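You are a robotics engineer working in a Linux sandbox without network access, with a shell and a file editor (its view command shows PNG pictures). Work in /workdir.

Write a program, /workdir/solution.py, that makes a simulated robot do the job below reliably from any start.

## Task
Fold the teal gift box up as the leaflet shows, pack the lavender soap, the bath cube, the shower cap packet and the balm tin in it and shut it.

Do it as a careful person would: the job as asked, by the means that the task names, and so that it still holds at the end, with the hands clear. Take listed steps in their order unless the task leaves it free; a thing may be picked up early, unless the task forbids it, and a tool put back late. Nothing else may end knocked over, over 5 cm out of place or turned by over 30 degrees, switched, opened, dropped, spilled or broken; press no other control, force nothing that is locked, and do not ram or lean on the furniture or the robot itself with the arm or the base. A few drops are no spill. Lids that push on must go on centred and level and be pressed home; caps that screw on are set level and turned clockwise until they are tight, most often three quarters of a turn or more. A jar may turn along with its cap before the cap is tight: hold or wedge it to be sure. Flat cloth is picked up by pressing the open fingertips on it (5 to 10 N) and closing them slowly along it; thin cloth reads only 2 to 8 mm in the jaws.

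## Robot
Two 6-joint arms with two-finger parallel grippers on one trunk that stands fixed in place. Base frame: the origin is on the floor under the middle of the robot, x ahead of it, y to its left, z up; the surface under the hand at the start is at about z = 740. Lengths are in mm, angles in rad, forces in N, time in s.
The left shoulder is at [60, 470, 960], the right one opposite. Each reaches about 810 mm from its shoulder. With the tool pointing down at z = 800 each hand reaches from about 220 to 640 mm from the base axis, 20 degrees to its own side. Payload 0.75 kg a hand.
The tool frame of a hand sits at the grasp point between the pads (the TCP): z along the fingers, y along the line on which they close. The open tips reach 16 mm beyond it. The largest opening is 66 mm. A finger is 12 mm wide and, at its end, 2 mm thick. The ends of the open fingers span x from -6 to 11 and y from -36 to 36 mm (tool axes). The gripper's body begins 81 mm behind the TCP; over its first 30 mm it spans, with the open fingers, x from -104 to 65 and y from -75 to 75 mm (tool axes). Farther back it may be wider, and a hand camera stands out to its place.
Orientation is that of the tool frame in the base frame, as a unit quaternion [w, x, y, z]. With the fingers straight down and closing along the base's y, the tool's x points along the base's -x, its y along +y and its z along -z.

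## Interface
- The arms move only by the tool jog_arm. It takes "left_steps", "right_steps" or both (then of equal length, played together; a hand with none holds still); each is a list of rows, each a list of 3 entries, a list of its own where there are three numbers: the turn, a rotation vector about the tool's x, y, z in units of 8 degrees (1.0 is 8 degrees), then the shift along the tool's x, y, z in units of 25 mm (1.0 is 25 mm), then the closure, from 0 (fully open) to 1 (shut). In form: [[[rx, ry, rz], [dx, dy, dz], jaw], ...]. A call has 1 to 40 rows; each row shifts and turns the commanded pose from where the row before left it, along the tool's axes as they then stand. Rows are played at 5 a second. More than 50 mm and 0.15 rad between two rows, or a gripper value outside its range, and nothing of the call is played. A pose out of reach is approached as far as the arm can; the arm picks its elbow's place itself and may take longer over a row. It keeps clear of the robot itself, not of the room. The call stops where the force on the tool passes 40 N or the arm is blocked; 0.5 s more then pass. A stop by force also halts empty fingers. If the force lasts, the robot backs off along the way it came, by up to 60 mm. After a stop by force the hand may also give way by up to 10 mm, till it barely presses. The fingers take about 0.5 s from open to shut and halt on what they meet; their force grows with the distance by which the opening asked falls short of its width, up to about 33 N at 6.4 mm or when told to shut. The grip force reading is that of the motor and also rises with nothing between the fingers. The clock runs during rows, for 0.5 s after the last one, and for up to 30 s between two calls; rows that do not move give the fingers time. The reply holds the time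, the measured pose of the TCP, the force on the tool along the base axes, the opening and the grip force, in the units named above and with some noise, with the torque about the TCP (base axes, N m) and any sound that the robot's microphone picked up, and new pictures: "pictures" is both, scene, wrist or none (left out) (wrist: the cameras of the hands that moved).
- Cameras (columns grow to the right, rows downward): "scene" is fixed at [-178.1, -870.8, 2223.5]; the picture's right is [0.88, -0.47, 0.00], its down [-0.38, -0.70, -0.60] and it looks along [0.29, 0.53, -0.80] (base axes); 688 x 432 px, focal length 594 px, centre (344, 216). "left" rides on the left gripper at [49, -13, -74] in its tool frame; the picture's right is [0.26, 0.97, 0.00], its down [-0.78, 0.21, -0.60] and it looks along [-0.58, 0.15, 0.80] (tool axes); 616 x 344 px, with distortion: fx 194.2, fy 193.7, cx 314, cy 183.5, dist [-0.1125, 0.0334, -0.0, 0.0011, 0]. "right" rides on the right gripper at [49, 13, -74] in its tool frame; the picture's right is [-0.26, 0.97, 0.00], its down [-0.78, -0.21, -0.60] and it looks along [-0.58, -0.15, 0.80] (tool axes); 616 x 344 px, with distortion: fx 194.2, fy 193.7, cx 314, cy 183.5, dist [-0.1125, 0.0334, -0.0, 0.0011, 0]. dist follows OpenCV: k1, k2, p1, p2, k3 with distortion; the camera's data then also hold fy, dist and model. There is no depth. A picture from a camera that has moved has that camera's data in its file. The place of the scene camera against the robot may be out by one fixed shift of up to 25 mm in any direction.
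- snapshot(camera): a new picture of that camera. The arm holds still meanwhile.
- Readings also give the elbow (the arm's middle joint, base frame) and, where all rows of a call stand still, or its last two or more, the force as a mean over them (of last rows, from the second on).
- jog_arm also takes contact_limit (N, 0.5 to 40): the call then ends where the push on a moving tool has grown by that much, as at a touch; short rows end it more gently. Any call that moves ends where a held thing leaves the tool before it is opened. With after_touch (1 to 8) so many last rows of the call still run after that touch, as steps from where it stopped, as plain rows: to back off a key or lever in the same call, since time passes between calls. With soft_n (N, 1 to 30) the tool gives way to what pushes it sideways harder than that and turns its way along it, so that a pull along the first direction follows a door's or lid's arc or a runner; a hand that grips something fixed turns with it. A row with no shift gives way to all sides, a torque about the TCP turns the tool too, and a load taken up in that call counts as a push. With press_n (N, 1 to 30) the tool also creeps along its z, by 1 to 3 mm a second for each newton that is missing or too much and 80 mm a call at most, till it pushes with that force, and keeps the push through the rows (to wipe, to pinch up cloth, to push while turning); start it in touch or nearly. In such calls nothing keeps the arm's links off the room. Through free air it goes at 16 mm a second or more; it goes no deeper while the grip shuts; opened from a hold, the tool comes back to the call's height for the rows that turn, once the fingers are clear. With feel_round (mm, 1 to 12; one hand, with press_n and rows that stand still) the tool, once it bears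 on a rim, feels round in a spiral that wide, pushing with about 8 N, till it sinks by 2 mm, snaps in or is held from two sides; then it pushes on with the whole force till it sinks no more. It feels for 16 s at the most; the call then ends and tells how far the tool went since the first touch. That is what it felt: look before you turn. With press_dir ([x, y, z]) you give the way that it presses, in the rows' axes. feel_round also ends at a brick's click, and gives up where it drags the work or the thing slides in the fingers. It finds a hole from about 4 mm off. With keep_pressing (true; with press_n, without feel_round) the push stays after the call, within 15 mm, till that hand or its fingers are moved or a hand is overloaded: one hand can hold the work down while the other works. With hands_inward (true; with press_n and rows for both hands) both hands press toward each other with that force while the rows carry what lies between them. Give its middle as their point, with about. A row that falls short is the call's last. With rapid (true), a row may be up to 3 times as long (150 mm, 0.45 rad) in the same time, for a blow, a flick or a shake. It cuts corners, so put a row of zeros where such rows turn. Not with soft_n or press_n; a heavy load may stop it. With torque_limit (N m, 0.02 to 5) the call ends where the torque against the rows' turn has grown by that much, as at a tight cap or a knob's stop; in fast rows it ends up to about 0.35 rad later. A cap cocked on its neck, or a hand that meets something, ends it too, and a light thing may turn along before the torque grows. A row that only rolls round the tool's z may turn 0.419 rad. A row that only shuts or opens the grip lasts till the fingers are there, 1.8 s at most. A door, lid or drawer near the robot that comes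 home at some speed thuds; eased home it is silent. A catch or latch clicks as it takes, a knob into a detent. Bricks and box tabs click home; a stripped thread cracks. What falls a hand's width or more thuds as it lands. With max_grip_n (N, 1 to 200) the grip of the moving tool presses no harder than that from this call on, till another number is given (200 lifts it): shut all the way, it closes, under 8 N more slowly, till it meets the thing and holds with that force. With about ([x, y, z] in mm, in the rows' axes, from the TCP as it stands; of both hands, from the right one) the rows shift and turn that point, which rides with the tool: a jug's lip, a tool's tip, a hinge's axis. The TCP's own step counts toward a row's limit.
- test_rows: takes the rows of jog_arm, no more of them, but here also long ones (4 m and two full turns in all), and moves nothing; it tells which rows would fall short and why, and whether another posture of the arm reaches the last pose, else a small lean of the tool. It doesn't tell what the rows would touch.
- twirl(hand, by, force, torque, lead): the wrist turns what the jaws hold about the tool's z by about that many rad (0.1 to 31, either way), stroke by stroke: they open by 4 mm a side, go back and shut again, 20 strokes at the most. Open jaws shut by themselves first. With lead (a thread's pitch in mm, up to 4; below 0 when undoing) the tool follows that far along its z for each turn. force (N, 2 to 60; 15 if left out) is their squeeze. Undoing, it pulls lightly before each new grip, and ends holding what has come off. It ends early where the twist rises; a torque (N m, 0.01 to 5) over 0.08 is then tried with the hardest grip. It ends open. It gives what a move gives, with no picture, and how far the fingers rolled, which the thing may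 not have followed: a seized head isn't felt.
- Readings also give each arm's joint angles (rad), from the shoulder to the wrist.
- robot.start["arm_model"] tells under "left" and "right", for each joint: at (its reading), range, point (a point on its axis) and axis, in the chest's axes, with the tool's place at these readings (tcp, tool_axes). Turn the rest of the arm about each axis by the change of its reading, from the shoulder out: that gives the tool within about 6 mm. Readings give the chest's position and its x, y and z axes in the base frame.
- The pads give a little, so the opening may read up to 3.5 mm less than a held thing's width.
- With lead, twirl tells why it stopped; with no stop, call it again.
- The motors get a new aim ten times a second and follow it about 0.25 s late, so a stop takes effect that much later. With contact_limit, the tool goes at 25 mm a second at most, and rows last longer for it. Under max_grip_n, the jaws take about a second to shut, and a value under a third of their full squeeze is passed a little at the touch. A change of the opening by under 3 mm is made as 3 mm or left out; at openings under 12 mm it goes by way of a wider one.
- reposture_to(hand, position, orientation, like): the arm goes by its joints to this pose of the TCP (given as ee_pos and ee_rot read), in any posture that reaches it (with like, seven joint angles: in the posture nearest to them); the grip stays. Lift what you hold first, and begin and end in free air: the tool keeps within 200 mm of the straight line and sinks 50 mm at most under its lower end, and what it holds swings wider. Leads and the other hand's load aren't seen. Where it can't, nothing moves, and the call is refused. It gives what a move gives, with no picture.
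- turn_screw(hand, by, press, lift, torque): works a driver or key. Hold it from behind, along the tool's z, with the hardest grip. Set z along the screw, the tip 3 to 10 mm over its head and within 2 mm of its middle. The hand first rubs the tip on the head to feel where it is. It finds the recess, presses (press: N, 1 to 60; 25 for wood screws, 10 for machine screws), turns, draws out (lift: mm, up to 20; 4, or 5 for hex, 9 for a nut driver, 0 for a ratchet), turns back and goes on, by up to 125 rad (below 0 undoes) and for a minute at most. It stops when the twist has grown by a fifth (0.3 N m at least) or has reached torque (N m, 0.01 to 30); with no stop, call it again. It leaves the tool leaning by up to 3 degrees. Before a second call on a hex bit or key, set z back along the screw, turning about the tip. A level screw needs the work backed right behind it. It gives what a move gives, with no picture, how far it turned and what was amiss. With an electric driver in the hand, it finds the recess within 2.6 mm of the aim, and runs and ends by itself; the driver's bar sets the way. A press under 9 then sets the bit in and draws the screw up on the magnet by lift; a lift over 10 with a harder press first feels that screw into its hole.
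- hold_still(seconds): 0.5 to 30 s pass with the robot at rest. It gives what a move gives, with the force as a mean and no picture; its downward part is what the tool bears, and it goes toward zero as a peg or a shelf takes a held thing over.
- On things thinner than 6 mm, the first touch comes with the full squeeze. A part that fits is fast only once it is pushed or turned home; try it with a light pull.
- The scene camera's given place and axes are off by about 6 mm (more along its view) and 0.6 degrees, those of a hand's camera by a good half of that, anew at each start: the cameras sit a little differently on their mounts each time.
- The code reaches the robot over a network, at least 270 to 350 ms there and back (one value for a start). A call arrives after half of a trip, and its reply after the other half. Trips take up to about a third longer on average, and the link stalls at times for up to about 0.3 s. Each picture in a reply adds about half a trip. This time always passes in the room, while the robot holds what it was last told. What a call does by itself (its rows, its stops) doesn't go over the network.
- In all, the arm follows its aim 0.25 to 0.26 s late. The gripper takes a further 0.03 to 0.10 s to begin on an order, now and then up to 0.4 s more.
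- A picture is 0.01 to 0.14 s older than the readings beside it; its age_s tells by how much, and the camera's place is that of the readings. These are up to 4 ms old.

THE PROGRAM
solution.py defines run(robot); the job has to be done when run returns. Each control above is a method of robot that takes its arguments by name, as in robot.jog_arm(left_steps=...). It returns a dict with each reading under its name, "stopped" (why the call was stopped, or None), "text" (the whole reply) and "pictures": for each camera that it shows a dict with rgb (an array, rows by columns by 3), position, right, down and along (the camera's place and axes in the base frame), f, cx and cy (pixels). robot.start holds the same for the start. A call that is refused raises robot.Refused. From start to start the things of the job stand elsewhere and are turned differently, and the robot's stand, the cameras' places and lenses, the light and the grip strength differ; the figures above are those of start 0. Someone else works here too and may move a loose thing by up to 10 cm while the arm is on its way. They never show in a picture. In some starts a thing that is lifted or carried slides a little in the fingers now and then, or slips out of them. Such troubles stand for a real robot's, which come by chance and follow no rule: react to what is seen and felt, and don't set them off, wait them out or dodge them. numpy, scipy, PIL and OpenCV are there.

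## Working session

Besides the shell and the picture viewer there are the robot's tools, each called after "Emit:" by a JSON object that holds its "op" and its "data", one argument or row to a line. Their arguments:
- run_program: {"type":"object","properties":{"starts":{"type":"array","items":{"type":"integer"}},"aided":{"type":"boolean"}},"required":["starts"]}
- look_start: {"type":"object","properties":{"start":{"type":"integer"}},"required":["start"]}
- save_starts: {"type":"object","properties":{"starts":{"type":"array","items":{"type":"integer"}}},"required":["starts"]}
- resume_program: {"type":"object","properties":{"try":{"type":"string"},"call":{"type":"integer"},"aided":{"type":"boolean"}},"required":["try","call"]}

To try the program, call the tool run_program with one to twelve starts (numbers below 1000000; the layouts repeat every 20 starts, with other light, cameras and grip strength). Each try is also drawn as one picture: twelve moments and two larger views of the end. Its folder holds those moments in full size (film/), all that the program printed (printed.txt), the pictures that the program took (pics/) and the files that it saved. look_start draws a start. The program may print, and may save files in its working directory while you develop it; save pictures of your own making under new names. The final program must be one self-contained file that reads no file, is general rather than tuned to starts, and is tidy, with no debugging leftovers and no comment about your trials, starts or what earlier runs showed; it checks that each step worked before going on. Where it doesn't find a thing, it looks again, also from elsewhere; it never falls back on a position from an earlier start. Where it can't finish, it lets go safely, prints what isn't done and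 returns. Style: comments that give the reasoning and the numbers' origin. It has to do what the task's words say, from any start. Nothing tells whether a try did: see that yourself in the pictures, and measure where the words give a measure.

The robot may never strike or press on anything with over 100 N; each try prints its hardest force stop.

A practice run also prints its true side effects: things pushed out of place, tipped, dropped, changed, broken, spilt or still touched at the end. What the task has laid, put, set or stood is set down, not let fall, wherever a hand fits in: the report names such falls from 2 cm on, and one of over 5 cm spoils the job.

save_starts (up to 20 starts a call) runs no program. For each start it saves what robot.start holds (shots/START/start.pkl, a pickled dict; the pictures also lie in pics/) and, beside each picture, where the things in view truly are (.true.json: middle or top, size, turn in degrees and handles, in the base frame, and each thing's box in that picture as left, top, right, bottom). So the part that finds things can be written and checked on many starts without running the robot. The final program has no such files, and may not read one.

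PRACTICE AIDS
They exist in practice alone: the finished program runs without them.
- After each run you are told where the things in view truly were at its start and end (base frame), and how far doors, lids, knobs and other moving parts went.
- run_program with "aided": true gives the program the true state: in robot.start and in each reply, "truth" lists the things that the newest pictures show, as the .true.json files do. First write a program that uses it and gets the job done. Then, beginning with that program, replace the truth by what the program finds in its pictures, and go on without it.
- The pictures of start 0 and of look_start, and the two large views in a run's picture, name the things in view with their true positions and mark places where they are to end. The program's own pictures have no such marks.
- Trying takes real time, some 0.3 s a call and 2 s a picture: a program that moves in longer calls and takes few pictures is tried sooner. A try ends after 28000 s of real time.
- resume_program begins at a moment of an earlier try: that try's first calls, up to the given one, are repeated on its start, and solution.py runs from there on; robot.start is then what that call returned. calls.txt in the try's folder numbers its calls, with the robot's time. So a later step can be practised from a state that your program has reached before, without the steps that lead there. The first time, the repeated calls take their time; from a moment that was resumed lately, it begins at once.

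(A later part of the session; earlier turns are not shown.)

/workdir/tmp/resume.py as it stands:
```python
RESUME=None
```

```bash
cd /workdir; cat src/30_box.py src/70_fold.py dev/common.py dev/exp10.py dev/mk.sh
```

```text
# --------------------------------------------------------------------------
# The box, as rigid panels on hinges.  Box frame: origin on the table under
# the middle of the floor, +y toward the lid.  Outlines (mm) were measured on
# the flat blank; names end in + or - for the side in x.
# --------------------------------------------------------------------------
CARD = 1.9


def _panels():
    def both(half):
        return half + [(-x, y) for x, y in half[::-1]]

    # name: (parent, point on the hinge, axis about which it folds up, outline)
    table = {
        'floor': (None, (0, 0), (1, 0), both([(96, -79.5), (96, 79.5)])),
        'front': ('floor', (0, -79.5), (-1, 0), both([(95.5, -131.5), (95.5, -79.5)])),
        'top': ('front', (0, -131.5), (-1, 0), both([(94, -136.5), (94, -131.5)])),
        'inner': ('top', (0, -136.5), (-1, 0), both([(91, -187.5), (93.7, -136.5)])),
        'back': ('floor', (0, 79.5), (1, 0), both([(95.5, 79.5), (95.5, 131.5)])),
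        'lid': ('back', (0, 131.5), (1, 0), both([(93, 131.5), (93, 283.6)])),
        'flap': ('lid', (0, 283.6), (1, 0), both([(88.2, 283.6), (76.6, 328)])),
    }
    for s, tag in ((1, '+'), (-1, '-')):
        def mirrored(points):
            return [(s * x, y) for x, y in points][::s]

        table['side' + tag] = ('floor', (96 * s, 0), (0, -s), mirrored([(96, -77), (148, -77), (148, 77), (96, 77)]))
        table['ear_f' + tag] = ('side' + tag, (122 * s, -77), (-1, 0), mirrored(
            [(98, -137.8), (136.6, -137.8), (146.6, -117.6), (146.6, -77), (98, -77)]))
        table['ear_b' + tag] = ('side' + tag, (122 * s, 77), (1, 0), mirrored(
            [(98, 77), (146.6, 77), (146.6, 113.7), (136.6, 133.8), (98, 133.8)]))
        table['wing' + tag] = ('lid', (93 * s, 208), (0, -s), mirrored(
            [(93, 135.6), (108.2, 141.2), (123, 157.8), (137.5, 184.8), (137.5, 261.1), (93, 278.8)]))
    return {name: (parent, np.r_[point, CARD / 2], np.r_[axis, 0.0], np.array(outline, float))
            for name, (parent, point, axis, outline) in table.items()}


PANELS = _panels()
NAMES = list(PANELS)
CREASES = NAMES[1:]


class Box:
    """Pose of the floor and the angle (degrees) of each crease."""

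    def __init__(self, pose, angles=None):
        self.pose = pose
        self.angles = dict.fromkeys(CREASES, 0.0)
        self.angles.update(angles or {})

    def but(self, changes=None, pose=None):
        return Box(self.pose if pose is None else pose, {**self.angles, **(changes or {})})

    def frames(self):
        """For each panel, the transform from its place in the flat blank to the base frame."""
        out = {'floor': self.pose}
        for name in CREASES:
            parent, point, axis, _ = PANELS[name]
            R = rotm(axis * rad(self.angles[name]))
            out[name] = out[parent] @ frame(R, point - R @ point)
        return out


def _edge_samples(step=6.0):
    """Points along the panels' rims: panel, point, outward direction, and whether it is a hinge."""
    rows = []
    hinges = [(NAMES.index(n), NAMES.index(PANELS[n][0]), PANELS[n][1][:2], PANELS[n][2][:2]) for n in CREASES]
    for i, name in enumerate(NAMES):
        outline = PANELS[name][3]
        for a, b in zip(outline, np.roll(outline, -1, 0)):
            length = np.linalg.norm(b - a)
            if length < 8:
                continue
            d = (b - a) / length
            mate = -1
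            for child, parent, point, axis in hinges:
                if i in (child, parent) and abs(d @ axis) > 0.999 and abs((a - point) @ [-d[1], d[0]]) < 0.1:
                    mate = child + parent - i
            for u in np.linspace(3, length - 3, int(length / step) + 1):
                p = a + d * u
                tab = name == 'inner' and p[1] < -187 and 36 < abs(p[0]) < 72
                rows.append((i, p[0], p[1] - 2 * tab, d[1], -d[0], mate))
    rows = np.array(rows)
    zero = np.zeros((len(rows), 1))
    return rows[:, 0].astype(int), np.hstack([rows[:, 1:3], zero + CARD / 2]), np.hstack([rows[:, 3:5], zero]), \
        rows[:, 5].astype(int)


RIM_PANEL, RIM_POINT, RIM_OUT, RIM_MATE = _edge_samples()


def panel_hits(frames, origin, rays):
    """Distance along each ray to each panel (inf where it misses), rays x panels."""
    out = np.full((len(rays), len(NAMES)), np.inf)
    for i, name in enumerate(NAMES):
        back = inv(frames[name])
        o, d = apply(back, origin), rays @ back[:3, :3].T
        t = (CARD / 2 - o[2]) / np.where(np.abs(d[:, 2]) < 1e-9, 1e-9, d[:, 2])
        p = o[:2] + t[:, None] * d[:, :2]
        outline = PANELS[name][3]
        edge = np.roll(outline, -1, 0) - outline
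        normal = np.c_[edge[:, 1], -edge[:, 0]]
        inside = np.all(p @ normal.T <= (outline * normal).sum(1), 1) & (t > 0)
        out[inside, i] = t[inside]
    return out



# --------------------------------------------------------------------------
# Folding
# --------------------------------------------------------------------------
UP = np.array([0, 0, 1.0])
TRAVEL_Z = TABLE_Z + 95     # fingertips pass over standing walls at this height
# crease: (width of the panel beyond it, place along it where the fingers work)
FLAT_CREASES = {'side+': (52, -40), 'side-': (52, -40), 'wing+': (44.5, 235), 'wing-': (44.5, 235),
                'flap': (44.4, 0), 'top': (56, 0)}


class Crease:
    """A crease that lies on the table, and the poses of a hand that works across it."""

    def __init__(self, box, name, arm, lean):
        _, point, axis, _ = PANELS[name]
        self.width, place = FLAT_CREASES[name]
        along = np.abs(axis)
        R = box.pose[:3, :3]
        self.hinge = apply(box.pose, point * (1 - along) + along * place)
        self.axis, self.out = R @ axis, R @ np.cross(UP, axis)
        # The hand leans along the crease toward its shoulder, with the camera on the low side.
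        self.toward = self.axis * np.sign(self.axis @ (SHOULDER[arm.name] - self.hinge))
        self.axes = tool_axes(-UP * np.cos(rad(lean)) - self.toward * np.sin(rad(lean)), self.toward)

    def point(self, angle, radius, under=0.0):
        """A point of the panel folded up by `angle`, `under` mm beneath its middle plane."""
        return self.hinge + rotm(self.axis * rad(angle)) @ (self.out * radius - UP * under)

    def rolled(self, angle):
        return rotm(self.axis * rad(angle)) @ self.axes


class Folder(Station):
    def take_sides(self):
        lid_left = self.box.pose[1, 1] > 0
        self.front, self.back = (self.arms[h] for h in (HANDS[::-1] if lid_left else HANDS))
        self.near = -1 if lid_left else 1       # sign of the box's x on the robot's side
        self.station = on_table(400, 45 * self.front.side, 0 if lid_left else np.pi)

    # -- getting about ------------------------------------------------------
    def drawn_back(self, T):
        """The pose at travel height from which the hand comes down to T: back along its lean, away from the other hand."""
        along = self.box.pose[:3, 1]
        slant = np.clip(T[:3, 2] @ along / T[2, 2], -0.7, 0.7)
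        return shifted(T, (UP + along * slant) * max(0, TRAVEL_Z - apply(T, TIP)[2]))

    def rise(self, path):
        if path.end[2].any():
            path.to(push=0, rows=2).by(UP * 6, rows=2)
        return path.to(self.drawn_back(path.end[0]), speed=100)

    def go_over(self, arm, T, opening, short=0.0):
        """Up, across and down to `short` mm above T."""
        if not arm.aim_known:
            self.play(self.rise(Path(arm)))
            self.regain_aim(arm)
        T = shifted(T, UP * short)
        self.play(self.rise(Path(arm)).swing(self.drawn_back(T), opening).to(T, speed=90), learn=True)

    def hold_pose(self, arm, x, y, lean, turn=0.0):
        """Both fingertips on the card at (x, y) of the box; the hand leans to its own side."""
        own = self.box.pose[:3, :3] @ Rz(rad(turn)) @ (0, 1 if arm is self.back else -1, 0)
        R = tool_axes(-UP * np.cos(rad(lean)) - own * np.sin(rad(lean)), own)
        return tips_at(R, apply(self.box.pose, (x, y, CARD)))

    def hold(self, arm, x, y, lean, turn=0.0, press=14.0, opening=OPEN):
        T = self.hold_pose(arm, x, y, lean, turn)
        self.go_over(arm, T, opening, short=6)
        self.play(Path(arm).to(T, rows=2).to(push=-UP * press, rows=3))

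    def let_go(self, *arms):
        self.play(*[self.rise(Path(arm)) for arm in arms])

    # -- moving the blank ---------------------------------------------------
    def drag(self, goal):
        self.hold(self.front, 0, -40, 25, press=7)
        self.hold(self.back, 0, 170, 25, press=7)
        paths = []
        start = self.box.pose
        n = int(max(apart(start, goal)[0], 200 * apart(start, goal)[1]) / 8) + 2
        for arm in (self.front, self.back):
            path, grip = Path(arm), inv(start) @ arm.goal
            for u in np.arange(1, n + 1) / n:
                T = blend(start, goal, u) @ grip
                way = unit(T[:3, 3] - path.end[0][:3, 3])
                path.to(T, push=7 * (0.4 * way - UP), rows=1)
            paths.append(path.to(push=-7 * UP, rows=1))
        self.play(*paths)
        self.let_go(self.front, self.back)
        self.box = self.box.but(pose=goal)

    # -- single creases -----------------------------------------------------
    def sweep(self, arm, name, lean, peak):
        c = Crease(self.box, name, arm, lean)
        R = c.rolled(-5)

        def pose(point):
            return tips_at(R, point, -c.out, OPEN)

        edge = c.point(0, c.width, CARD / 2)
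        self.go_over(arm, pose(edge + c.out * 6), OPEN, short=5)
        self.settle(arm)
        self.play(Path(arm).to(pose(edge + c.out * 6), push=-3 * UP, at=edge, rows=3))
        print('   down', err(arm))
        self.play(Path(arm).to(pose(edge - c.out * 2), push=-3 * UP - 8 * c.out, at=edge, rows=4))
        print('   in', err(arm))
        path = Path(arm).to(push=-7 * c.out, at=edge, rows=1)
        for angle in (6, 14, 24, 34, 44):
            point = c.point(angle, c.width - 2, CARD / 2)
            path.to(pose(point), push=-(7 - angle / 10) * c.out, at=point, rows=1)
        self.play(path)
        self.debug('lifted', arm)
        path = Path(arm)
        for angle in np.arange(50, peak + 0.1, 6):
            point = c.point(angle, c.width - np.interp(angle, (44, 80), (2, 10)), CARD / 2)
            path.to(pose(point), push=0, speed=40)
        self.play(path.to(pose(c.point(peak, c.width - 10, CARD / 2)), push=-2 * UP, rows=2))
        self.debug('peak', arm)
        path = Path(arm)
        for angle in np.arange(peak - 10, 60, -10):
            path.to(pose(c.point(angle, c.width - 10, CARD / 2)), push=0, speed=50)
        self.play(self.rise(path.by(c.out * 15)))

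    def fold_ear(self, arm, name, lean):
        side = PANELS[name][0]
        s, e = np.sign(PANELS[name][1][:2])
        F = self.box.frames()[side]
        hinge = apply(F, (s * 124, e * 77, CARD / 2))      # 22 mm under the ear's top edge
        B = self.box.pose[:3, :3]
        outward, endward = B[:, 0] * s, B[:, 1] * e
        R = tool_axes(-UP * np.cos(rad(lean)) - endward * np.sin(rad(lean)), endward)

        def to(path, out, end, opening, **more):
            return path.to(tips_at(R, hinge + outward * out + endward * end, outward, opening), opening=opening, **more)

        self.go_over(arm, tips_at(R, hinge + outward * 30 + endward * 32, outward, 12), 12)
        path = Path(arm)
        for out, end, opening in ((10, 32, 15), (-5, 32, 27), (-18, 27, 42), (-28, 17, 54), (-32, 3, 60), (-30, -12, 57),
                                  (-22, -24, 42), (-12, -28, 24)):
            to(path, out, end, opening, speed=40)
        to(path, -1, -28, 0, rows=1).wait(3)
        self.play(path, max_grip_n=12)
        self.debug('squeezed', arm)
        path = to(Path(arm), -12, -28, 24, rows=2)
        to(path, -25, -24, 48, rows=3)
        to(path, -32, 0, 60, speed=50)
        to(path, -32, 14, 60, speed=50)
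        self.play(self.rise(path), max_grip_n=200)

import pickle
np.set_printoptions(precision=1,suppress=True,linewidth=200)
SHORT={'front wall':'front','wall top':'top','inner wall':'inner','back wall':'back','lid':'lid','lid flap':'flap','right side':'side+','left side':'side-','right front ear':'ear_f+','left front ear':'ear_f-','right back ear':'ear_b+','left back ear':'ear_b-','right lid wing':'wing+','left lid wing':'wing-'}
class Spy:
    """passes calls on and logs pictures with the truth"""
    def __init__(s,robot): s.r=robot; s.start=robot.start; s.Refused=robot.Refused; s.truth={}; s.n=0
    def __getattr__(s,k):
        def f(**kw):
            r=getattr(s.r,k)(**kw); s.n+=1
            if r.get('pictures'):
                for t in r.get('truth',[]): s.truth[t['name']]=t
            for key in r:
                if 'sound' in key or 'hear' in key: print('   SOUND',s.n,key,r[key])
            if r.get('stopped'): print('   STOP',s.n,r['stopped'][:90])
            for key in r:
                if 'out of reach' in key: print('   REACH',s.n,key,r[key])
            return r
        return f
LOG=dict(shots=[],marks={})
def startkey(robot): return [round(v) for v in robot.start['left_ee_pos']+robot.start['right_ee_pos']]
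def tpose(tr):
    b=tr['teal gift box']; return on_table(b['centre'][0],b['centre'][1],rad(b['yaw']))
TRUE0={13:(472,1,175),0:(371,22,-149),7:(369,-27,-26),19:(440,63,-177)}
def err(a): return '%s err %s F %s w %.0f'%(a.name[0],a.pose[:3,3]-a.goal[:3,3],a.felt.round(),a.width)
class Dev(Folder):
    def boot(S):
        if RESUME:
            d=pickle.loads(RESUME); S.robot.n=d['n']
            for h,a in S.arms.items(): a.__dict__.update(d['arms'][h])
            S.__dict__.update(d['self']); S.box=Box(*d['box']); S.take_sides(); return d['name']
        k=np.array(startkey(S.robot))
        S.st=[s for s,c in CAL.items() if c['key'] is not None and np.abs(k-c['key']).max()<2][0]; c=CAL[S.st]
        for h,a in S.arms.items(): a.offset,a.mount,_=[np.array(x) for x in c['cal'][h]]; a.goal=a.pose
        S.scene_pose=np.array(c['scene']); S.box=Box(np.array(c['box'])); S.take_sides(); S.rest(*S.arms.values())
    def mark(S,name):
        own={k:v for k,v in S.__dict__.items() if k not in('robot','arms','reply','box','front','back','lastV')}
        LOG['marks'][name]=pickle.dumps(dict(name=name,n=S.robot.n,arms={h:dict(a.__dict__) for h,a in S.arms.items()},self=own,box=(S.box.pose,S.box.angles)))
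        print('== mark',name,'call',S.robot.n); pickle.dump(LOG,open('log.pkl','wb'))
    def show(S,tag,*cams):
        S.robot.truth.clear(); V=S.lastV=S.look(*(cams or ('scene',))); tr=S.robot.truth
        ang={SHORT[n[14:]]:t['now'] for n,t in tr.items() if 'now' in t}; b=tr.get('teal gift box',{})
        print('[%d] %s t=%.0f'%(S.robot.n,tag,S.reply.get('t')),*[round(v) for v in b.get('centre',[])],b.get('yaw'),b.get('tilt') or '',' '.join('%s:%d'%(k,round(v)) for k,v in sorted(ang.items()) if abs(v-S.box.angles[k])>1.4))
        LOG['shots'].append(dict(tag=tag,views=[dict(name=v.name,rgb=v.rgb,f=v.f,centre=v.centre,dist=v.dist,pose=v.pose) for v in V],truth=dict(tr),ang=ang,box=(S.box.pose,dict(S.box.angles)),tools={h:(a.pose,a.width) for h,a in S.arms.items()}))
        pickle.dump(LOG,open('log.pkl','wb')); return ang
    def debug(S,tag,arm): print('   ',err(arm),end=' '); S.show(tag,arm.name)
    def see(S,tag,*cams):
        ang=S.show(tag,*(cams or ('scene','left','right'))); x,y,w=TRUE0[S.st]
        M=np.array(CAL[S.st]['box'])@inv(on_table(x,y,rad(w)))
        g=S.box.but(ang,M@tpose(S.robot.truth) if 'teal gift box' in S.robot.truth else None); S.box,sd=fit_box(S.lastV,g,{},3.)
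        LOG['shots'][-1]['fit']=(S.box.pose,dict(S.box.angles))
        d=untwist(inv(g.pose)@S.box.pose)[2:5]
        if np.abs(d[1:]).max()>4: print('   fit-truth',d,sd)
def steps(robot,todo):
    S=Dev(Spy(robot)); done=S.boot(); names=[n for n,_ in todo]
    for n,f in todo[names.index(done)+1 if done else 0:]:
        f(S); S.play(Path(S.front).wait(1)) if 0 else None; S.robot.hold_still(seconds=.5); S.mark(n)
def s_drag(S):
    S.drag(S.station); S.see('dragged')
def side(sg):
    def f(S):
        n='side'+('+' if sg*S.near>0 else '-')
        if sg<0: S.hold(S.back,0,74,40)
        S.see('held')
        S.sweep(S.front,n,25,150); S.see('swept')
    return f
def wing(sg):
    def f(S):
        n='wing'+('+' if sg*S.near>0 else '-')
        if sg<0: S.let_go(S.back); S.rest(S.back); S.hold(S.front,0,140,33)
        S.see('held')
        S.sweep(S.back,n,30,172); S.see('swept')
    return f
def run(robot):
    steps(robot,[('drag',s_drag),('far',side(-1)),('near',side(1)),('wfar',wing(-1)),('wnear',wing(1))])
# usage: mk.sh dev/expN.py [RUNDIR MARK]
cd /workdir
python3 - "$2" "$3" <<'P'
import sys,pickle
r=None
if sys.argv[1]:
    r=pickle.load(open(sys.argv[1]+'/log.pkl','rb'))['marks'][sys.argv[2]]; print('resume at call',pickle.loads(r)['n'])
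open('tmp/resume.py','w').write('RESUME=%r\n'%r)
P
cat src/[1-8]*.py dev/cal.py tmp/resume.py dev/common.py "$1" > solution.py
```

```bash
cd /workdir; cat src/40_vision.py src/50_calib.py src/60_eyes.py; cat dev/dry.py dev/sheet.py dev/lib.py
```

```text
# --------------------------------------------------------------------------
# Pictures
# --------------------------------------------------------------------------
class View:
    """One picture with its camera; `pose` is the camera's (x right, y down, z along)."""

    def __init__(self, name, data):
        self.name = name
        self.rgb = data['rgb']
        self.f = np.array([data['f'], data.get('fy', data['f'])])
        self.centre = np.array([data['cx'], data['cy']]) - 0.5     # pixel middles are whole numbers
        self.dist = np.array(data.get('dist', np.zeros(5)), float)
        U, _, V = np.linalg.svd(np.array([data['right'], data['down'], data['along']]).T)
        self.given = self.pose = frame(U @ V, data['position'])
        image = self.rgb.astype(np.float32)
        self.red, self.green = image[..., 0].copy(), image[..., 1].copy()
        r, g, b = cv2.split(cv2.GaussianBlur(image, (0, 0), 0.7))
        teal = (g - r > 0.25 * g + 5) & (b > 0.6 * g) & (b < 1.45 * g)
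        dark = (np.maximum(np.maximum(r, g), b) < 70) & ~teal       # the robot
        self.teal, self.dark = teal.astype(np.float32), dark.astype(np.float32)
        self.light = 1 - self.teal - self.dark

    def project(self, P, pose=None):
        """Pixels of points, and which of them are in the picture."""
        X = apply(inv(self.pose if pose is None else pose), P)
        z = np.maximum(X[..., 2], 1e-3)
        x, y = X[..., 0] / z, X[..., 1] / z
        r2 = x * x + y * y
        k1, k2, p1, p2, k3 = self.dist
        gain = 1 + r2 * (k1 + r2 * (k2 + r2 * k3))
        uv = np.stack([x * gain + 2 * p1 * x * y + p2 * (r2 + 2 * x * x),
                       y * gain + p1 * (r2 + 2 * y * y) + 2 * p2 * x * y], -1) * self.f + self.centre
        size = np.array(self.rgb.shape[1::-1])
        return np.clip(uv, -1e4, 1e4), (X[..., 2] > 10) & np.all((uv > 1) & (uv < size - 2), -1)

    def sample(self, image, uv, outside=0.0):
        uv = uv.astype(np.float32)
        if uv.ndim == 2:
            return self.sample(image, uv[:, None], outside)[:, 0]
        return cv2.remap(image, uv[..., 0], uv[..., 1], cv2.INTER_LINEAR, borderValue=outside)


class Rims:
    """The rim points of a box that a view should show, and where the picture has them."""

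    def __init__(self, view, box, reach, pose=None):
        pose = view.pose if pose is None else pose
        frames = box.frames()
        F = np.array([frames[n] for n in NAMES])[RIM_PANEL]
        P = np.einsum('nij,nj->ni', F[:, :3, :3], RIM_POINT) + F[:, :3, 3]
        out, face = np.einsum('nij,nj->ni', F[:, :3, :3], RIM_OUT), F[:, :3, 2]
        along = np.cross(face, out)
        ray = P - pose[:3, 3]
        depth = np.linalg.norm(ray, axis=1)
        # `away` is across the line of sight and off the panel; the outer of the card's two faces makes the edge.
        away = unit(np.cross(along, ray))
        away *= np.where((away * out).sum(1) < 0, -1, 1)[:, None]
        lift = np.sign((face * away).sum(1)) * CARD / 2
        P = P + face * lift[:, None]
        pixel = depth / view.f[0]
        hits = panel_hits(frames, pose[:3, 3], unit(P + away * (2.5 * pixel)[:, None] - pose[:3, 3]))
        hidden = panel_hits(frames, pose[:3, 3], unit(P - away * (1.5 * pixel)[:, None] - pose[:3, 3]))
        hidden[np.arange(len(P)), RIM_PANEL] = np.inf
        uv, seen = view.project(P, pose)
        keep = seen & np.isinf(hits.min(1)) & (hidden.min(1) > depth - 4)
        self.view, self.panel = view, RIM_PANEL[keep]
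        self.local = RIM_POINT[keep] + np.outer(lift[keep], [0, 0, 1])
        P, uv = P[keep], uv[keep]
        tangent = unit(view.project(P + along[keep] * 0.5, pose)[0] - uv)
        n = np.c_[tangent[:, 1], -tangent[:, 0]]
        self.normal = n * np.sign(((view.project(P + away[keep] * 0.5, pose)[0] - uv) * n).sum(1))[:, None]
        self.expected = len(P)
        self.found = uv
        if len(P):
            self.search(uv, reach)

    def search(self, uv, reach):
        """Look along each normal for the step from teal to a light background."""
        view = self.view
        s = np.arange(-reach - 3, reach + 3.01, 0.5)
        line = uv[:, None] + s[None, :, None] * self.normal[:, None]
        red = view.sample(view.red, line, np.nan)
        fits = (view.sample(view.teal, line)[:, :-12] > 0.5) & (view.sample(view.light, line)[:, 12:] > 0.5)
        step = np.nan_to_num(red[:, 8:-4] - red[:, 4:-8])
        s = s[6:-6]
        k = np.argmax(step * fits * np.exp(-0.5 * (s / reach) ** 2), 1)
        i = np.arange(len(k))
        good = fits[i, k] & (step[i, k] > 25) & (k > 0) & (k < len(s) - 1)
        k = np.clip(k, 1, len(s) - 2)
        a, b, c = step[i, k - 1], step[i, k], step[i, k + 1]
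        # Blur draws the step 0.2 px into the darker card.
        d = s[k] + 0.5 * np.clip(0.5 * (a - c) / np.minimum(a - 2 * b + c, -1e-6), -1, 1) + 0.2
        self.found = (uv + d[:, None] * self.normal)[good]
        self.panel, self.local, self.normal = self.panel[good], self.local[good], self.normal[good]

    def misses(self, frames, pose=None):
        """Pixels by which the model's rims lie outside those found."""
        F = np.array([frames[n] for n in NAMES])[self.panel]
        P = np.einsum('nij,nj->ni', F[:, :3, :3], self.local) + F[:, :3, 3]
        return ((self.view.project(P, pose)[0] - self.found) * self.normal).sum(1)


def locate_camera(view, box, reaches):
    """Camera pose that lays the box's rims on the picture, its weight matrix, and the points that agree."""
    pose, frames = view.pose, box.frames()
    loose = np.array([100, 100, 100, 20, 20, 20.0])     # mrad, mm: only there to keep poor views solvable
    for reach in reaches:
        rims = Rims(view, box, reach, pose)
        if len(rims.found) < 25:
            return pose, np.zeros((6, 6)), 0
        fit = least_squares(lambda x: np.r_[rims.misses(frames, pose @ twist(x)), x / loose * reach / 10],
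                            np.zeros(6), loss='cauchy', f_scale=reach / 6, x_scale=loose, max_nfev=12)
        pose = pose @ twist(fit.x)
    return pose, fit.jac[:-6].T @ fit.jac[:-6], int((np.abs(fit.fun[:-6]) < 0.7).sum())


def find_blank(views, cell=4.0):
    """Rough pose of the flat blank: its outline is tried at every turn against the teal on the table."""
    xs, ys = np.arange(-100, 1000, cell), np.arange(-800, 800, cell)
    grid = np.stack([*np.meshgrid(xs, ys), np.full((len(ys), len(xs)), TABLE_Z)], -1)
    vote = np.zeros(grid.shape[:2], np.float32)
    for view in views:
        uv, seen = view.project(grid)
        vote += seen * view.sample(view.teal - view.light, uv) * (1.0 if view.name == 'scene' else 0.3)
    half, best = int(370 / cell), (-np.inf,)
    vote = cv2.copyMakeBorder(vote, half, half, half, half, cv2.BORDER_CONSTANT, value=0)
    for yaw in rad(np.arange(0, 360, 3.0)):
        shape = np.zeros((2 * half + 1,) * 2, np.uint8)
        for *_, outline in PANELS.values():
            cv2.fillConvexPoly(shape, np.int32(np.round(outline @ Rz(yaw)[:2, :2].T / cell + half)), 1)
        shape = 2.0 * shape - cv2.dilate(shape, np.ones((13, 13)))      # -1 in a band around it
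        _, score, _, (i, j) = cv2.minMaxLoc(cv2.matchTemplate(vote, shape.astype(np.float32), cv2.TM_CCORR))
        best = max(best, (score, xs[i], ys[j], yaw))
    return on_table(*best[1:]), best[0] * cell ** 2



def fit_box(views, box, loose, slide=10.0, reaches=(10, 6, 3, 3)):
    """The box as the pictures show it, starting from a guess.

    `loose` gives the doubt (degrees) of each crease that may have moved, `slide` that of the box's place (mm).
    Returns the box and the doubts that remain, as (x, y, turn, creases...)."""
    names = list(loose)
    spread = np.r_[slide, slide, slide * 5, [loose[n] for n in names]]

    def varied(x):
        return box.but({n: box.angles[n] + d for n, d in zip(names, x[3:])},
                       box.pose @ frame(Rz(x[2] / 1000), (x[0], x[1], 0)))

    x = np.zeros(len(spread))
    for reach in reaches:
        rims = [Rims(view, varied(x), reach if view.name != 'scene' else max(reach / 2, 2.5)) for view in views]

        def errors(x):
            frames = varied(x).frames()
            return np.concatenate([r.misses(frames) for r in rims] + [x / spread * reach / 3])

        fit = least_squares(errors, x, loss='cauchy', f_scale=reach / 4, x_scale=spread, max_nfev=8)
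        x = fit.x
    return varied(x), np.sqrt(np.diag(np.linalg.inv(fit.jac.T @ fit.jac + np.diag(1e-3 / spread ** 2))))

# --------------------------------------------------------------------------
# Calibration.  The flat blank is a large target of known shape, so a few
# pictures of it give each arm's joint offsets and each camera's true mount.
# --------------------------------------------------------------------------
def rest_pose(hand):
    """Up and to the arm's own side, out of the other arm's way."""
    side = np.sign(SHOULDER[hand][1])
    return frame(Rz(-side * rad(35)) @ DOWN, (290, side * 330, 960))


def calibration_poses(hand, target, count):
    """Poses above the table that show `target` and tell most about the twelve unknowns of an arm."""
    side = np.sign(SHOULDER[hand][1])
    rng = np.random.default_rng(0)
    options = []
    while len(options) < 150:
        p = np.array([rng.uniform(310, 470), side * rng.uniform(-20, 260), rng.uniform(840, 900)])
        fingers = unit(target + np.r_[rng.uniform(-90, 90, 2), 0] - p)
        spin = rng.uniform(-np.pi, np.pi)
        T = frame(tool_axes(fingers, (np.cos(spin), np.sin(spin), 0)), p)
        q = ik(hand, T, USUAL_WRIST)
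        if fingers[2] < -0.68 and in_range(q, 0.2) and q[4] > 0.35 and abs(q[3]) < 1.3 and abs(q[5]) < 2:
            J = np.array([untwist(inv(T) @ fk(hand, q + d)) for d in np.eye(6) / 1000]).T
            options.append((q[5], T, np.hstack([J, np.eye(6)]) / np.array([2, 2, 2, 0.5, 0.5, 0.5])[:, None]))
    known = np.diag(1 / np.r_[[60.0] * 6, [6.0] * 3, [4.0] * 3] ** 2)
    chosen = []
    for _ in range(count):
        best = max(range(len(options)), key=lambda i: np.linalg.slogdet(known + options[i][2].T @ options[i][2])[1])
        chosen.append(options.pop(best))
        known = known + chosen[-1][2].T @ chosen[-1][2]
    return [T for _, T, _ in sorted(chosen, key=lambda c: c[0])]


def solve_calibration(shots, blank):
    """Offsets and mounts of both arms and the blank's pose, from (hand, joints, mount, camera in box frame, weight)."""
    # Spreads as stated for the robot: some degrees a joint; about 0.3 degrees and 4 mm a mount.
    spread = np.r_[np.tile(np.r_[[60.0] * 6, [5.0] * 3, [4.0] * 3], 2), 100, 50, 50]

    def unpack(x):
        pose = on_table(blank[0, 3] + x[25], blank[1, 3] + x[26], yaw_of(blank) + x[24] / 1000)
        return {h: (x[12 * i:12 * i + 6] / 1000, twist(x[12 * i + 6:12 * i + 12])) for i, h in enumerate(HANDS)}, pose

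    def errors(x):
        arms, pose = unpack(x)
        return [root @ untwist(inv(pose @ seen) @ fk(h, q + arms[h][0]) @ mount @ arms[h][1])
                for h, q, mount, seen, root in shots]

    fit = least_squares(lambda x: np.concatenate(errors(x) + [x / spread]), np.zeros(27), x_scale=spread,
                        loss='soft_l1', f_scale=2)
    return (*unpack(fit.x), np.array([np.linalg.norm(e) for e in errors(fit.x)]))


def weight_root(hessian):
    """Whitening for a camera pose: the picture's own doubt (1 px) plus that of the readings (1.5 mrad, 0.4 mm)."""
    cov = np.linalg.inv(hessian + 1e-6 * np.eye(6)) + np.diag([1.5, 1.5, 1.5, 0.4, 0.4, 0.4]) ** 2
    return np.linalg.cholesky(np.linalg.inv(cov)).T


class Station(Rig):
    """The robot together with what it knows about its cameras."""

    def __init__(self, robot):
        super().__init__(robot)
        self.scene_pose = None
        self.mounts = {h: inv(fk(h, self.arms[h].q)) @ View(h, self.picture(h)).given for h in HANDS}

    def picture(self, camera):
        return self.robot.snapshot(camera=camera)['pictures'][camera]

    def look(self, *cameras):
        """New pictures, with the cameras where they truly are."""
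        views = [View(name, self.picture(name)) for name in cameras]
        for view in views:
            if view.name != 'scene':
                arm = self.arms[view.name]
                view.q = ik(arm.name, view.given @ inv(self.mounts[arm.name]), arm.q)
                view.pose = fk(arm.name, view.q + arm.offset) @ self.mounts[arm.name] @ arm.mount
            elif self.scene_pose is not None:
                view.pose = self.scene_pose
        return views

    def rest(self, *arms):
        for arm in arms:
            self.regain_aim(arm)
        self.play(*[Path(arm).swing(rest_pose(arm.name), OPEN) for arm in arms], learn=True)

    def calibrate(self):
        self.rest(*self.arms.values())
        scene, = self.look('scene')
        blank, _ = find_blank([scene])
        shots = []
        for hand, arm in self.arms.items():
            for T in calibration_poses(hand, apply(blank, (0, 60, 0)), 7):
                self.play(Path(arm).swing(T), learn=True)
                view, = self.look(hand)
                start = blank if any(s[0] == hand for s in shots) else find_blank([view])[0]
                seen, hessian, count = locate_camera(view, Box(start), (35, 25, 15, 8, 4, 3))
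                if count > 60:
                    shots.append((hand, view.q, self.mounts[hand], inv(start) @ seen, weight_root(hessian)))
                    found, blank, misfit = solve_calibration(shots, blank)
                    arm.offset, arm.mount = found[hand]
                    arm.goal = arm.pose
            self.rest(arm)
        for hand, arm in self.arms.items():
            arm.offset, arm.mount = found[hand]
            arm.goal = arm.pose
        print('misfit', len(misfit), misfit.max(), 'blank', blank[:2, 3], deg(yaw_of(blank)))
        self.scene_pose = locate_camera(scene, Box(blank), (20, 12, 6, 3, 3))[0]
        return Box(blank)

# dry run of solution.py's steps with an ideal robot: reports reach failures and clearances
import sys,re,pickle
sys.path.insert(0,'/workdir'); src=open('/workdir/solution.py').read(); exec(compile(src,'solution.py','exec')); _p=print
def print(*a,**k): pass
st=int(sys.argv[1]) if len(sys.argv)>1 else 13
s0=pickle.load(open(f'/workdir/shots/{st}/start.pkl','rb'))
class Fake:
    start=s0; Refused=Exception
    def __getattr__(s,k): return lambda **kw: s0
W={}
def note(k,v,where):
    if v<W.get(k,(1e9,))[0]: W[k]=(v,where)
def play(S,*paths,learn=False,**o):
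    rows=max(len(p.steps) for p in paths); plans=[S.aims(p,rows) for p in paths]; who=sys._getframe(1).f_code.co_name+':%d'%sys._getframe(1).f_lineno
    F=S.box.frames()
    for k in range(rows):
        now={h:(a.goal,a.opening) for h,a in S.arms.items()}
        for p,pl in zip(paths,plans):
            T,w,_=(p.steps+[p.end]*rows)[k]; now[p.arm.name]=(T,w); q=pl[0][k][0]
            P=apply(T,block_points(gripper_blocks(w))); body=apply(T,block_points(gripper_blocks(w,False)))
            note('plat',gap_to_blocks(P,PLATFORM),who); note('table',body[:,2].min()-740,who)
            note('leaf',((600-P[:,0])+(P[:,2]-740)*.4).min(),who)
            Wp=T[:3,3]-199.8*T[:3,2]-SHOULDER[p.arm.name]; note('reach',605.8-np.linalg.norm(Wp),who); note('joint',1000*np.minimum(q-Q_LOW,Q_HIGH-q)[[0,1,3,4,5]].min(),who); note('q4',1000*abs(q[4]),who)
            for n in NAMES:
                O=PANELS[n][3]; pts=apply(inv(T)@F[n],RIM_POINT[RIM_PANEL==NAMES.index(n)])
                if len(pts): note('card',gap_to_blocks(pts,gripper_blocks(w,False)),who+' '+n)
        note('hands',gap_between_hands(*now['left'],*now['right']),who)
    for p,(aims,q,way) in zip(paths,plans):
        a=p.arm; a.q=q; a.aim=q; a.goal,a.opening,a.load=p.end; a.width=a.opening
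Dev.play=play; Dev.regain_aim=lambda S,a:setattr(a,'aim_known',True); Dev.show=lambda *a:{}; Dev.debug=lambda *a:None; Dev.see=lambda *a:None
Station.__init__=lambda S,r:Rig.__init__(S,r)
def mark(S,name):
    _p(name,' | '.join('%s %.0f %s'%(k,v,w if v<(25 if k not in('joint','q4') else 150) else '') for k,(v,w) in W.items())); W.clear()
Dev.mark=mark
def after(meth,fn):
    old=getattr(Dev,meth)
    def new(S,*a,**k): r=old(S,*a,**k); fn(S,*a,**k); return r
    setattr(Dev,meth,new)
after('sweep',lambda S,arm,n,lean,peak,**k:S.box.angles.update({n:.58*peak-4}))
after('fold_ear',lambda S,arm,n,*a,**k:S.box.angles.update({n:98}))
run(Fake())
# usage: sheet.py RUN_DIR cols scale cams(comma) [tag regex] [crop x0,y0,x1,y1]
import sys,re,pickle,cv2,numpy as np
o=pickle.load(open(sys.argv[1]+'/log.pkl','rb')); cols=int(sys.argv[2]); k=float(sys.argv[3]); cams=sys.argv[4].split(','); pat=sys.argv[5] if len(sys.argv)>5 else '.'
crop=[int(x) for x in sys.argv[6].split(',')] if len(sys.argv)>6 else None
ims=[]
for i,s in enumerate(o['shots']):
    if not re.search(pat,'%d:%s'%(i,s['tag'])): continue
    for v in s['views']:
        if v['name'] not in cams: continue
        im=((v['rgb'][...,::-1]/255.)**.7*255).astype('u1')
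        if crop: im=im[crop[1]:crop[3],crop[0]:crop[2]]
        im=cv2.resize(im,None,fx=k,fy=k,interpolation=cv2.INTER_CUBIC if k>1 else cv2.INTER_AREA); cv2.putText(im,'%d:%s'%(i,s['tag']),(3,14),0,.5,(0,0,255),1); ims.append(im)
H=max(i.shape[0] for i in ims);W=max(i.shape[1] for i in ims)
ims=[cv2.copyMakeBorder(i,0,H-i.shape[0],0,W-i.shape[1],0) for i in ims]
while len(ims)%cols: ims.append(ims[0]*0)
cv2.imwrite('/workdir/tmp/v.png',np.vstack([np.hstack(ims[r:r+cols]) for r in range(0,len(ims),cols)]))
import glob,pickle,json,sys,time
for _f in sorted(glob.glob('/workdir/src/[1-8]*.py')): exec(compile(open(_f).read(),_f,'exec'))
np.set_printoptions(precision=1,suppress=True,linewidth=200)
def start(i):
    s=pickle.load(open(f'/workdir/shots/{i}/start.pkl','rb'))
    if 'pictures' not in s: s['pictures']={k:s[k] for k in('scene','left','right')}
    th={}
    for c in ['scene','left','right']:
        for t in json.load(open(f'/workdir/shots/{i}/pics/000_{c}.true.json'))['things']: th[t['name']]=t
    return s,th
def draw(view,box,k=1,pose=None,col=(0,0,255),im=None):
    if im is None: im=cv2.resize(view.rgb[...,::-1],None,fx=k,fy=k,interpolation=cv2.INTER_CUBIC)
    F=box.frames()
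    for n in NAMES:
        O=PANELS[n][3]; P=np.vstack([a+(b-a)*np.linspace(0,1,12)[:,None] for a,b in zip(O,np.roll(O,-1,0))])
        P=apply(F[n],np.c_[P,0*P[:,0]+CARD/2]); uv,ok=view.project(P,pose); uv=np.int32(((uv+.5)*k-.5)*8)
        for i in range(len(P)-1):
            if ok[i] and ok[i+1]: cv2.line(im,tuple(map(int,uv[i])),tuple(map(int,uv[i+1])),col,1,cv2.LINE_AA,3)
    return im
```

Emit:
{"op": "run_program", "data": {
  "starts": [19],
  "aided": true
}}

```text
start 19: the program crashed; ended at 147 s after 74 calls; force stops 0; side effects: guest box lid is still touched; picture: runs/018_start19/film.png
truly, at the start (base frame, mm): teal gift box middle [440.0, 63.0, 741.0], turned -177.0 degrees; lavender soap middle [318.0, 325.0, 751.0], turned -116.0 degrees; teal gift box inside top [440.0, 62.0, 742.0], turned -177.0 degrees; bath cube middle [569.0, -326.0, 752.0], turned -103.0 degrees; shower cap packet middle [528.0, -432.0, 749.0], turned -101.0 degrees; balm tin middle [582.0, 297.0, 750.0], turned -24.0 degrees; teal gift box right lid wing middle [340.0, -155.0, 741.0], turned to 0.0 degrees (shut 90.0, open 0.0); teal gift box wall top middle [432.0, 197.0, 741.0], turned to -0.0 degrees (shut 90.0, open 0.0); teal gift box right front ear middle [312.0, 162.0, 741.0], turned to -0.0 degrees (shut 90.0, open 0.0); teal gift box front wall middle [434.0, 168.0, 741.0], turned to -0.0 degrees (shut 90.0, open 0.0); teal gift box inner wall middle [430.0, 224.0, 741.0], turned to -0.0 degrees (shut 90.0, open 0.0); teal gift box lid middle [452.0, -145.0, 741.0], turned to 0.0 degrees (shut 90.0, open 0.0); teal gift box lid flap middle [458.0, -242.0, 741.0], turned to 0.0 degrees (shut 90.0, open 0.0); teal gift box right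 back ear middle [325.0, -49.0, 741.0], turned to 0.0 degrees (shut 90.0, open 0.0); teal gift box right side middle [318.0, 56.0, 741.0], turned to 0.0 degrees (shut 90.0, open 0.0); teal gift box back wall middle [446.0, -43.0, 741.0], turned to -0.0 degrees (shut 90.0, open 0.0)
truly, at the end (base frame, mm): teal gift box middle [424.0, 46.0, 741.0], turned 170.0 degrees; lavender soap middle [318.0, 325.0, 751.0], turned -116.0 degrees; teal gift box inside top [424.0, 45.0, 742.0], turned 170.0 degrees; bath cube middle [569.0, -326.0, 752.0], turned -103.0 degrees; shower cap packet middle [528.0, -432.0, 749.0], turned -101.0 degrees; balm tin middle [582.0, 297.0, 750.0], turned -24.0 degrees; teal gift box back wall middle [405.0, -58.0, 741.0], turned to -0.1 degrees (shut 90.0, open 0.0); teal gift box right lid wing middle [274.0, -141.0, 741.0], turned to 1.3 degrees (shut 90.0, open 0.0); teal gift box lid middle [386.0, -158.0, 741.0], turned to 0.1 degrees (shut 90.0, open 0.0); teal gift box left back ear middle [524.0, -79.0, 744.0], turned to 0.7 degrees (shut 90.0, open 0.0); teal gift box right back ear middle [285.0, -35.0, 742.0], turned to 1.0 degrees (shut 90.0, open 0.0); teal gift box lid flap middle [368.0, -254.0, 741.0], turned to 0.7 degrees (shut 90.0, open 0.0); teal gift box left lid wing middle [496.0, -182.0, 741.0], turned to 0.1 degrees (shut 90.0, open 0.0); teal gift box left side middle [544.0, 24.0, 743.0], turned to 5.1 degrees (shut 90.0, open 0.0); teal gift box right side middle [304.0, 68.0, 741.0], turned to 0.7 degrees (shut 90.0, open 0.0); teal gift box front wall middle [443.0, 150.0, 741.0], turned to -0.0 degrees (shut 90.0, open 0.0)
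truly, parts that move: teal gift box right lid wing turns from 90 (shut) to 0 (open) degrees: 0 at the start, 0 to 1.3 on the way, 1.3 at the end; teal gift box wall top turns from 90 (shut) to 0 (open) degrees: -0 at the start, -0 to -0 on the way, -0 at the end; teal gift box right front ear turns from 90 (shut) to 0 (open) degrees: -0 at the start, -0 to -0 on the way, -0 at the end; teal gift box front wall turns from 90 (shut) to 0 (open) degrees: -0 at the start, -0 to 0.1 on the way, -0 at the end; teal gift box inner wall turns from 90 (shut) to 0 (open) degrees: -0 at the start, -0 to -0 on the way, -0 at the end; teal gift box lid turns from 90 (shut) to 0 (open) degrees: 0 at the start, -0.1 to 0.2 on the way, 0.1 at the end; teal gift box lid flap turns from 90 (shut) to 0 (open) degrees: 0 at the start, 0 to 0.7 on the way, 0.7 at the end; teal gift box right back ear turns from 90 (shut) to 0 (open) degrees: 0 at the start, 0 to 1.7 on the way, 1 at the end
 -2.] w 66 [27] lifted t=53 397 47 741 -177.0  ear_b+:2 side-:5
    l err [0.2 1.7 0.8] F [-4.  4. -0.] w 66 [29] peak t=59 397 47 741 -177.0  ear_b+:2 side-:5
[33] swept t=64 398 47 741 -177.0  ear_b+:2 side-:5
== mark far call 34
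[37] held t=64 398 47 741 -177.0  
   down l err [-0.2  1.8 -2.5] F [-1.  0. -1.] w 66
   in l err [ 9.7  8.  -3. ] F [-19.  -0.   5.] w 66
    l err [11.9  3.7  2.2] F [-0. -0. -1.] w 66 [44] lifted t=83 409 42 741 179.0  
    l err [-0.5  2.7 -2.5] F [ 1. -1. -0.] w 66 [46] peak t=89 409 42 741 179.0  
[50] swept t=94 409 42 741 179.0  
== mark near call 51
[58] held t=112 411 51 741 178.0  
   down r err [ 0.2 -1.   0.9] F [-7. -2.  4.] w 66
   in r err [-15.5  10.8   1.8] F [ 5. -5.  2.] w 66
    r err [-11.1   8.3  -3.6] F [-0. -0. -2.] w 66 [63] lifted t=126 423 46 741 170.0  
    r err [-0.7 -1.9 -3.3] F [-3. -1. -2.] w 66 [65] peak t=132 424 46 741 170.0  
[69] swept t=138 424 46 741 170.0  
== mark wfar call 70
[73] held t=138 424 46 741 170.0  
   REACH 74 right hand out of reach, approached as far as the arm can row 18 (row 18: the arm would meet the robot's body; short by 6.0 mm and 0.0 rad)
Traceback (most recent call last):
  File "solution.py", line 1008, in run
    steps(robot,[('drag',s_drag),('far',side(-1)),('near',side(1)),('wfar',wing(-1)),('wnear',wing(1))])
    ~~~~~^^^^^^^^^^^^^^^^^^^^^^^^^^^^^^^^^^^^^^^^^^^^^^^^^^^^^^^^^^^^^^^^^^^^^^^^^^^^^^^^^^^^^^^^^^^^^^^
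  File "solution.py", line 990, in steps
    f(S); S.play(Path(S.front).wait(1)) if 0 else None; S.robot.hold_still(seconds=.5); S.mark(n)
    ~^^^
  File "solution.py", line 1005, in f
    S.sweep(S.back,n,30,172); S.see('swept')
    ~~~~~~~^^^^^^^^^^^^^^^^^
  File "solution.py", line 884, in sweep
    self.go_over(arm, pose(edge + c.out * 6), OPEN, short=5)
    ~~~~~~~~~~~~^^^^^^^^^^^^^^^^^^^^^^^^^^^^^^^^^^^^^^^^^^^^
  File "solution.py", line 841, in go_over
    self.play(self.rise(Path(arm)).swing(self.drawn_back(T), opening).to(T, speed=90), learn=True)
    ~~~~~~~~~^^^^^^^^^^^^^^^^^^^^^^^^^^^^^^^^^^^^^^^^^^^^^^^^^^^^^^^^^^^^^^^^^^^^^^^^^^^^^^^^^^^^^
  File "solution.py", line 388, in play
    raise Stopped('a move was cut short: %s' % (self.reply['stopped'] or 'out of reach'))
<run_path>.Stopped: a move was cut short: out of reach
```

```bash
cd /workdir; cat runs/018_start19/printed.txt | head -40; python3 dev/sheet.py runs/018_start19 3 0.8 left,right 'lifted|peak'
```

```text
[14] dragged t=28 405 51 741 -179.0  
== mark drag call 15
[20] held t=37 405 50 741 -178.0  
   down l err [0.1 1.9 0.3] F [-3.  1.  5.] w 65
   in l err [-7.   1.6  1.9] F [ 4. 18.  2.] w 66
    l err [-13.9 -11.3  -1.1] F [-1. -0. -2.] w 66 [27] lifted t=53 397 47 741 -177.0  ear_b+:2 side-:5
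    l err [0.2 1.7 0.8] F [-4.  4. -0.] w 66 [29] peak t=59 397 47 741 -177.0  ear_b+:2 side-:5
[33] swept t=64 398 47 741 -177.0  ear_b+:2 side-:5
== mark far call 34
[37] held t=64 398 47 741 -177.0  
   down l err [-0.2  1.8 -2.5] F [-1.  0. -1.] w 66
   in l err [ 9.7  8.  -3. ] F [-19.  -0.   5.] w 66
    l err [11.9  3.7  2.2] F [-0. -0. -1.] w 66 [44] lifted t=83 409 42 741 179.0  
    l err [-0.5  2.7 -2.5] F [ 1. -1. -0.] w 66 [46] peak t=89 409 42 741 179.0  
[50] swept t=94 409 42 741 179.0  
== mark near call 51
[58] held t=112 411 51 741 178.0  
   down r err [ 0.2 -1.   0.9] F [-7. -2.  4.] w 66
   in r err [-15.5  10.8   1.8] F [ 5. -5.  2.] w 66
    r err [-11.1   8.3  -3.6] F [-0. -0. -2.] w 66 [63] lifted t=126 423 46 741 170.0  
    r err [-0.7 -1.9 -3.3] F [-3. -1. -2.] w 66 [65] peak t=132 424 46 741 170.0  
[69] swept t=138 424 46 741 170.0  
== mark wfar call 70
[73] held t=138 424 46 741 170.0  
   REACH 74 right hand out of reach, approached as far as the arm can row 18 (row 18: the arm would meet the robot's body; short by 6.0 mm and 0.0 rad)
Traceback (most recent call last):
  File "solution.py", line 1008, in run
    steps(robot,[('drag',s_drag),('far',side(-1)),('near',side(1)),('wfar',wing(-1)),('wnear',wing(1))])
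    ~~~~~^^^^^^^^^^^^^^^^^^^^^^^^^^^^^^^^^^^^^^^^^^^^^^^^^^^^^^^^^^^^^^^^^^^^^^^^^^^^^^^^^^^^^^^^^^^^^^^
  File "solution.py", line 990, in steps
    f(S); S.play(Path(S.front).wait(1)) if 0 else None; S.robot.hold_still(seconds=.5); S.mark(n)
    ~^^^
  File "solution.py", line 1005, in f
    S.sweep(S.back,n,30,172); S.see('swept')
    ~~~~~~~^^^^^^^^^^^^^^^^^
  File "solution.py", line 884, in sweep
```

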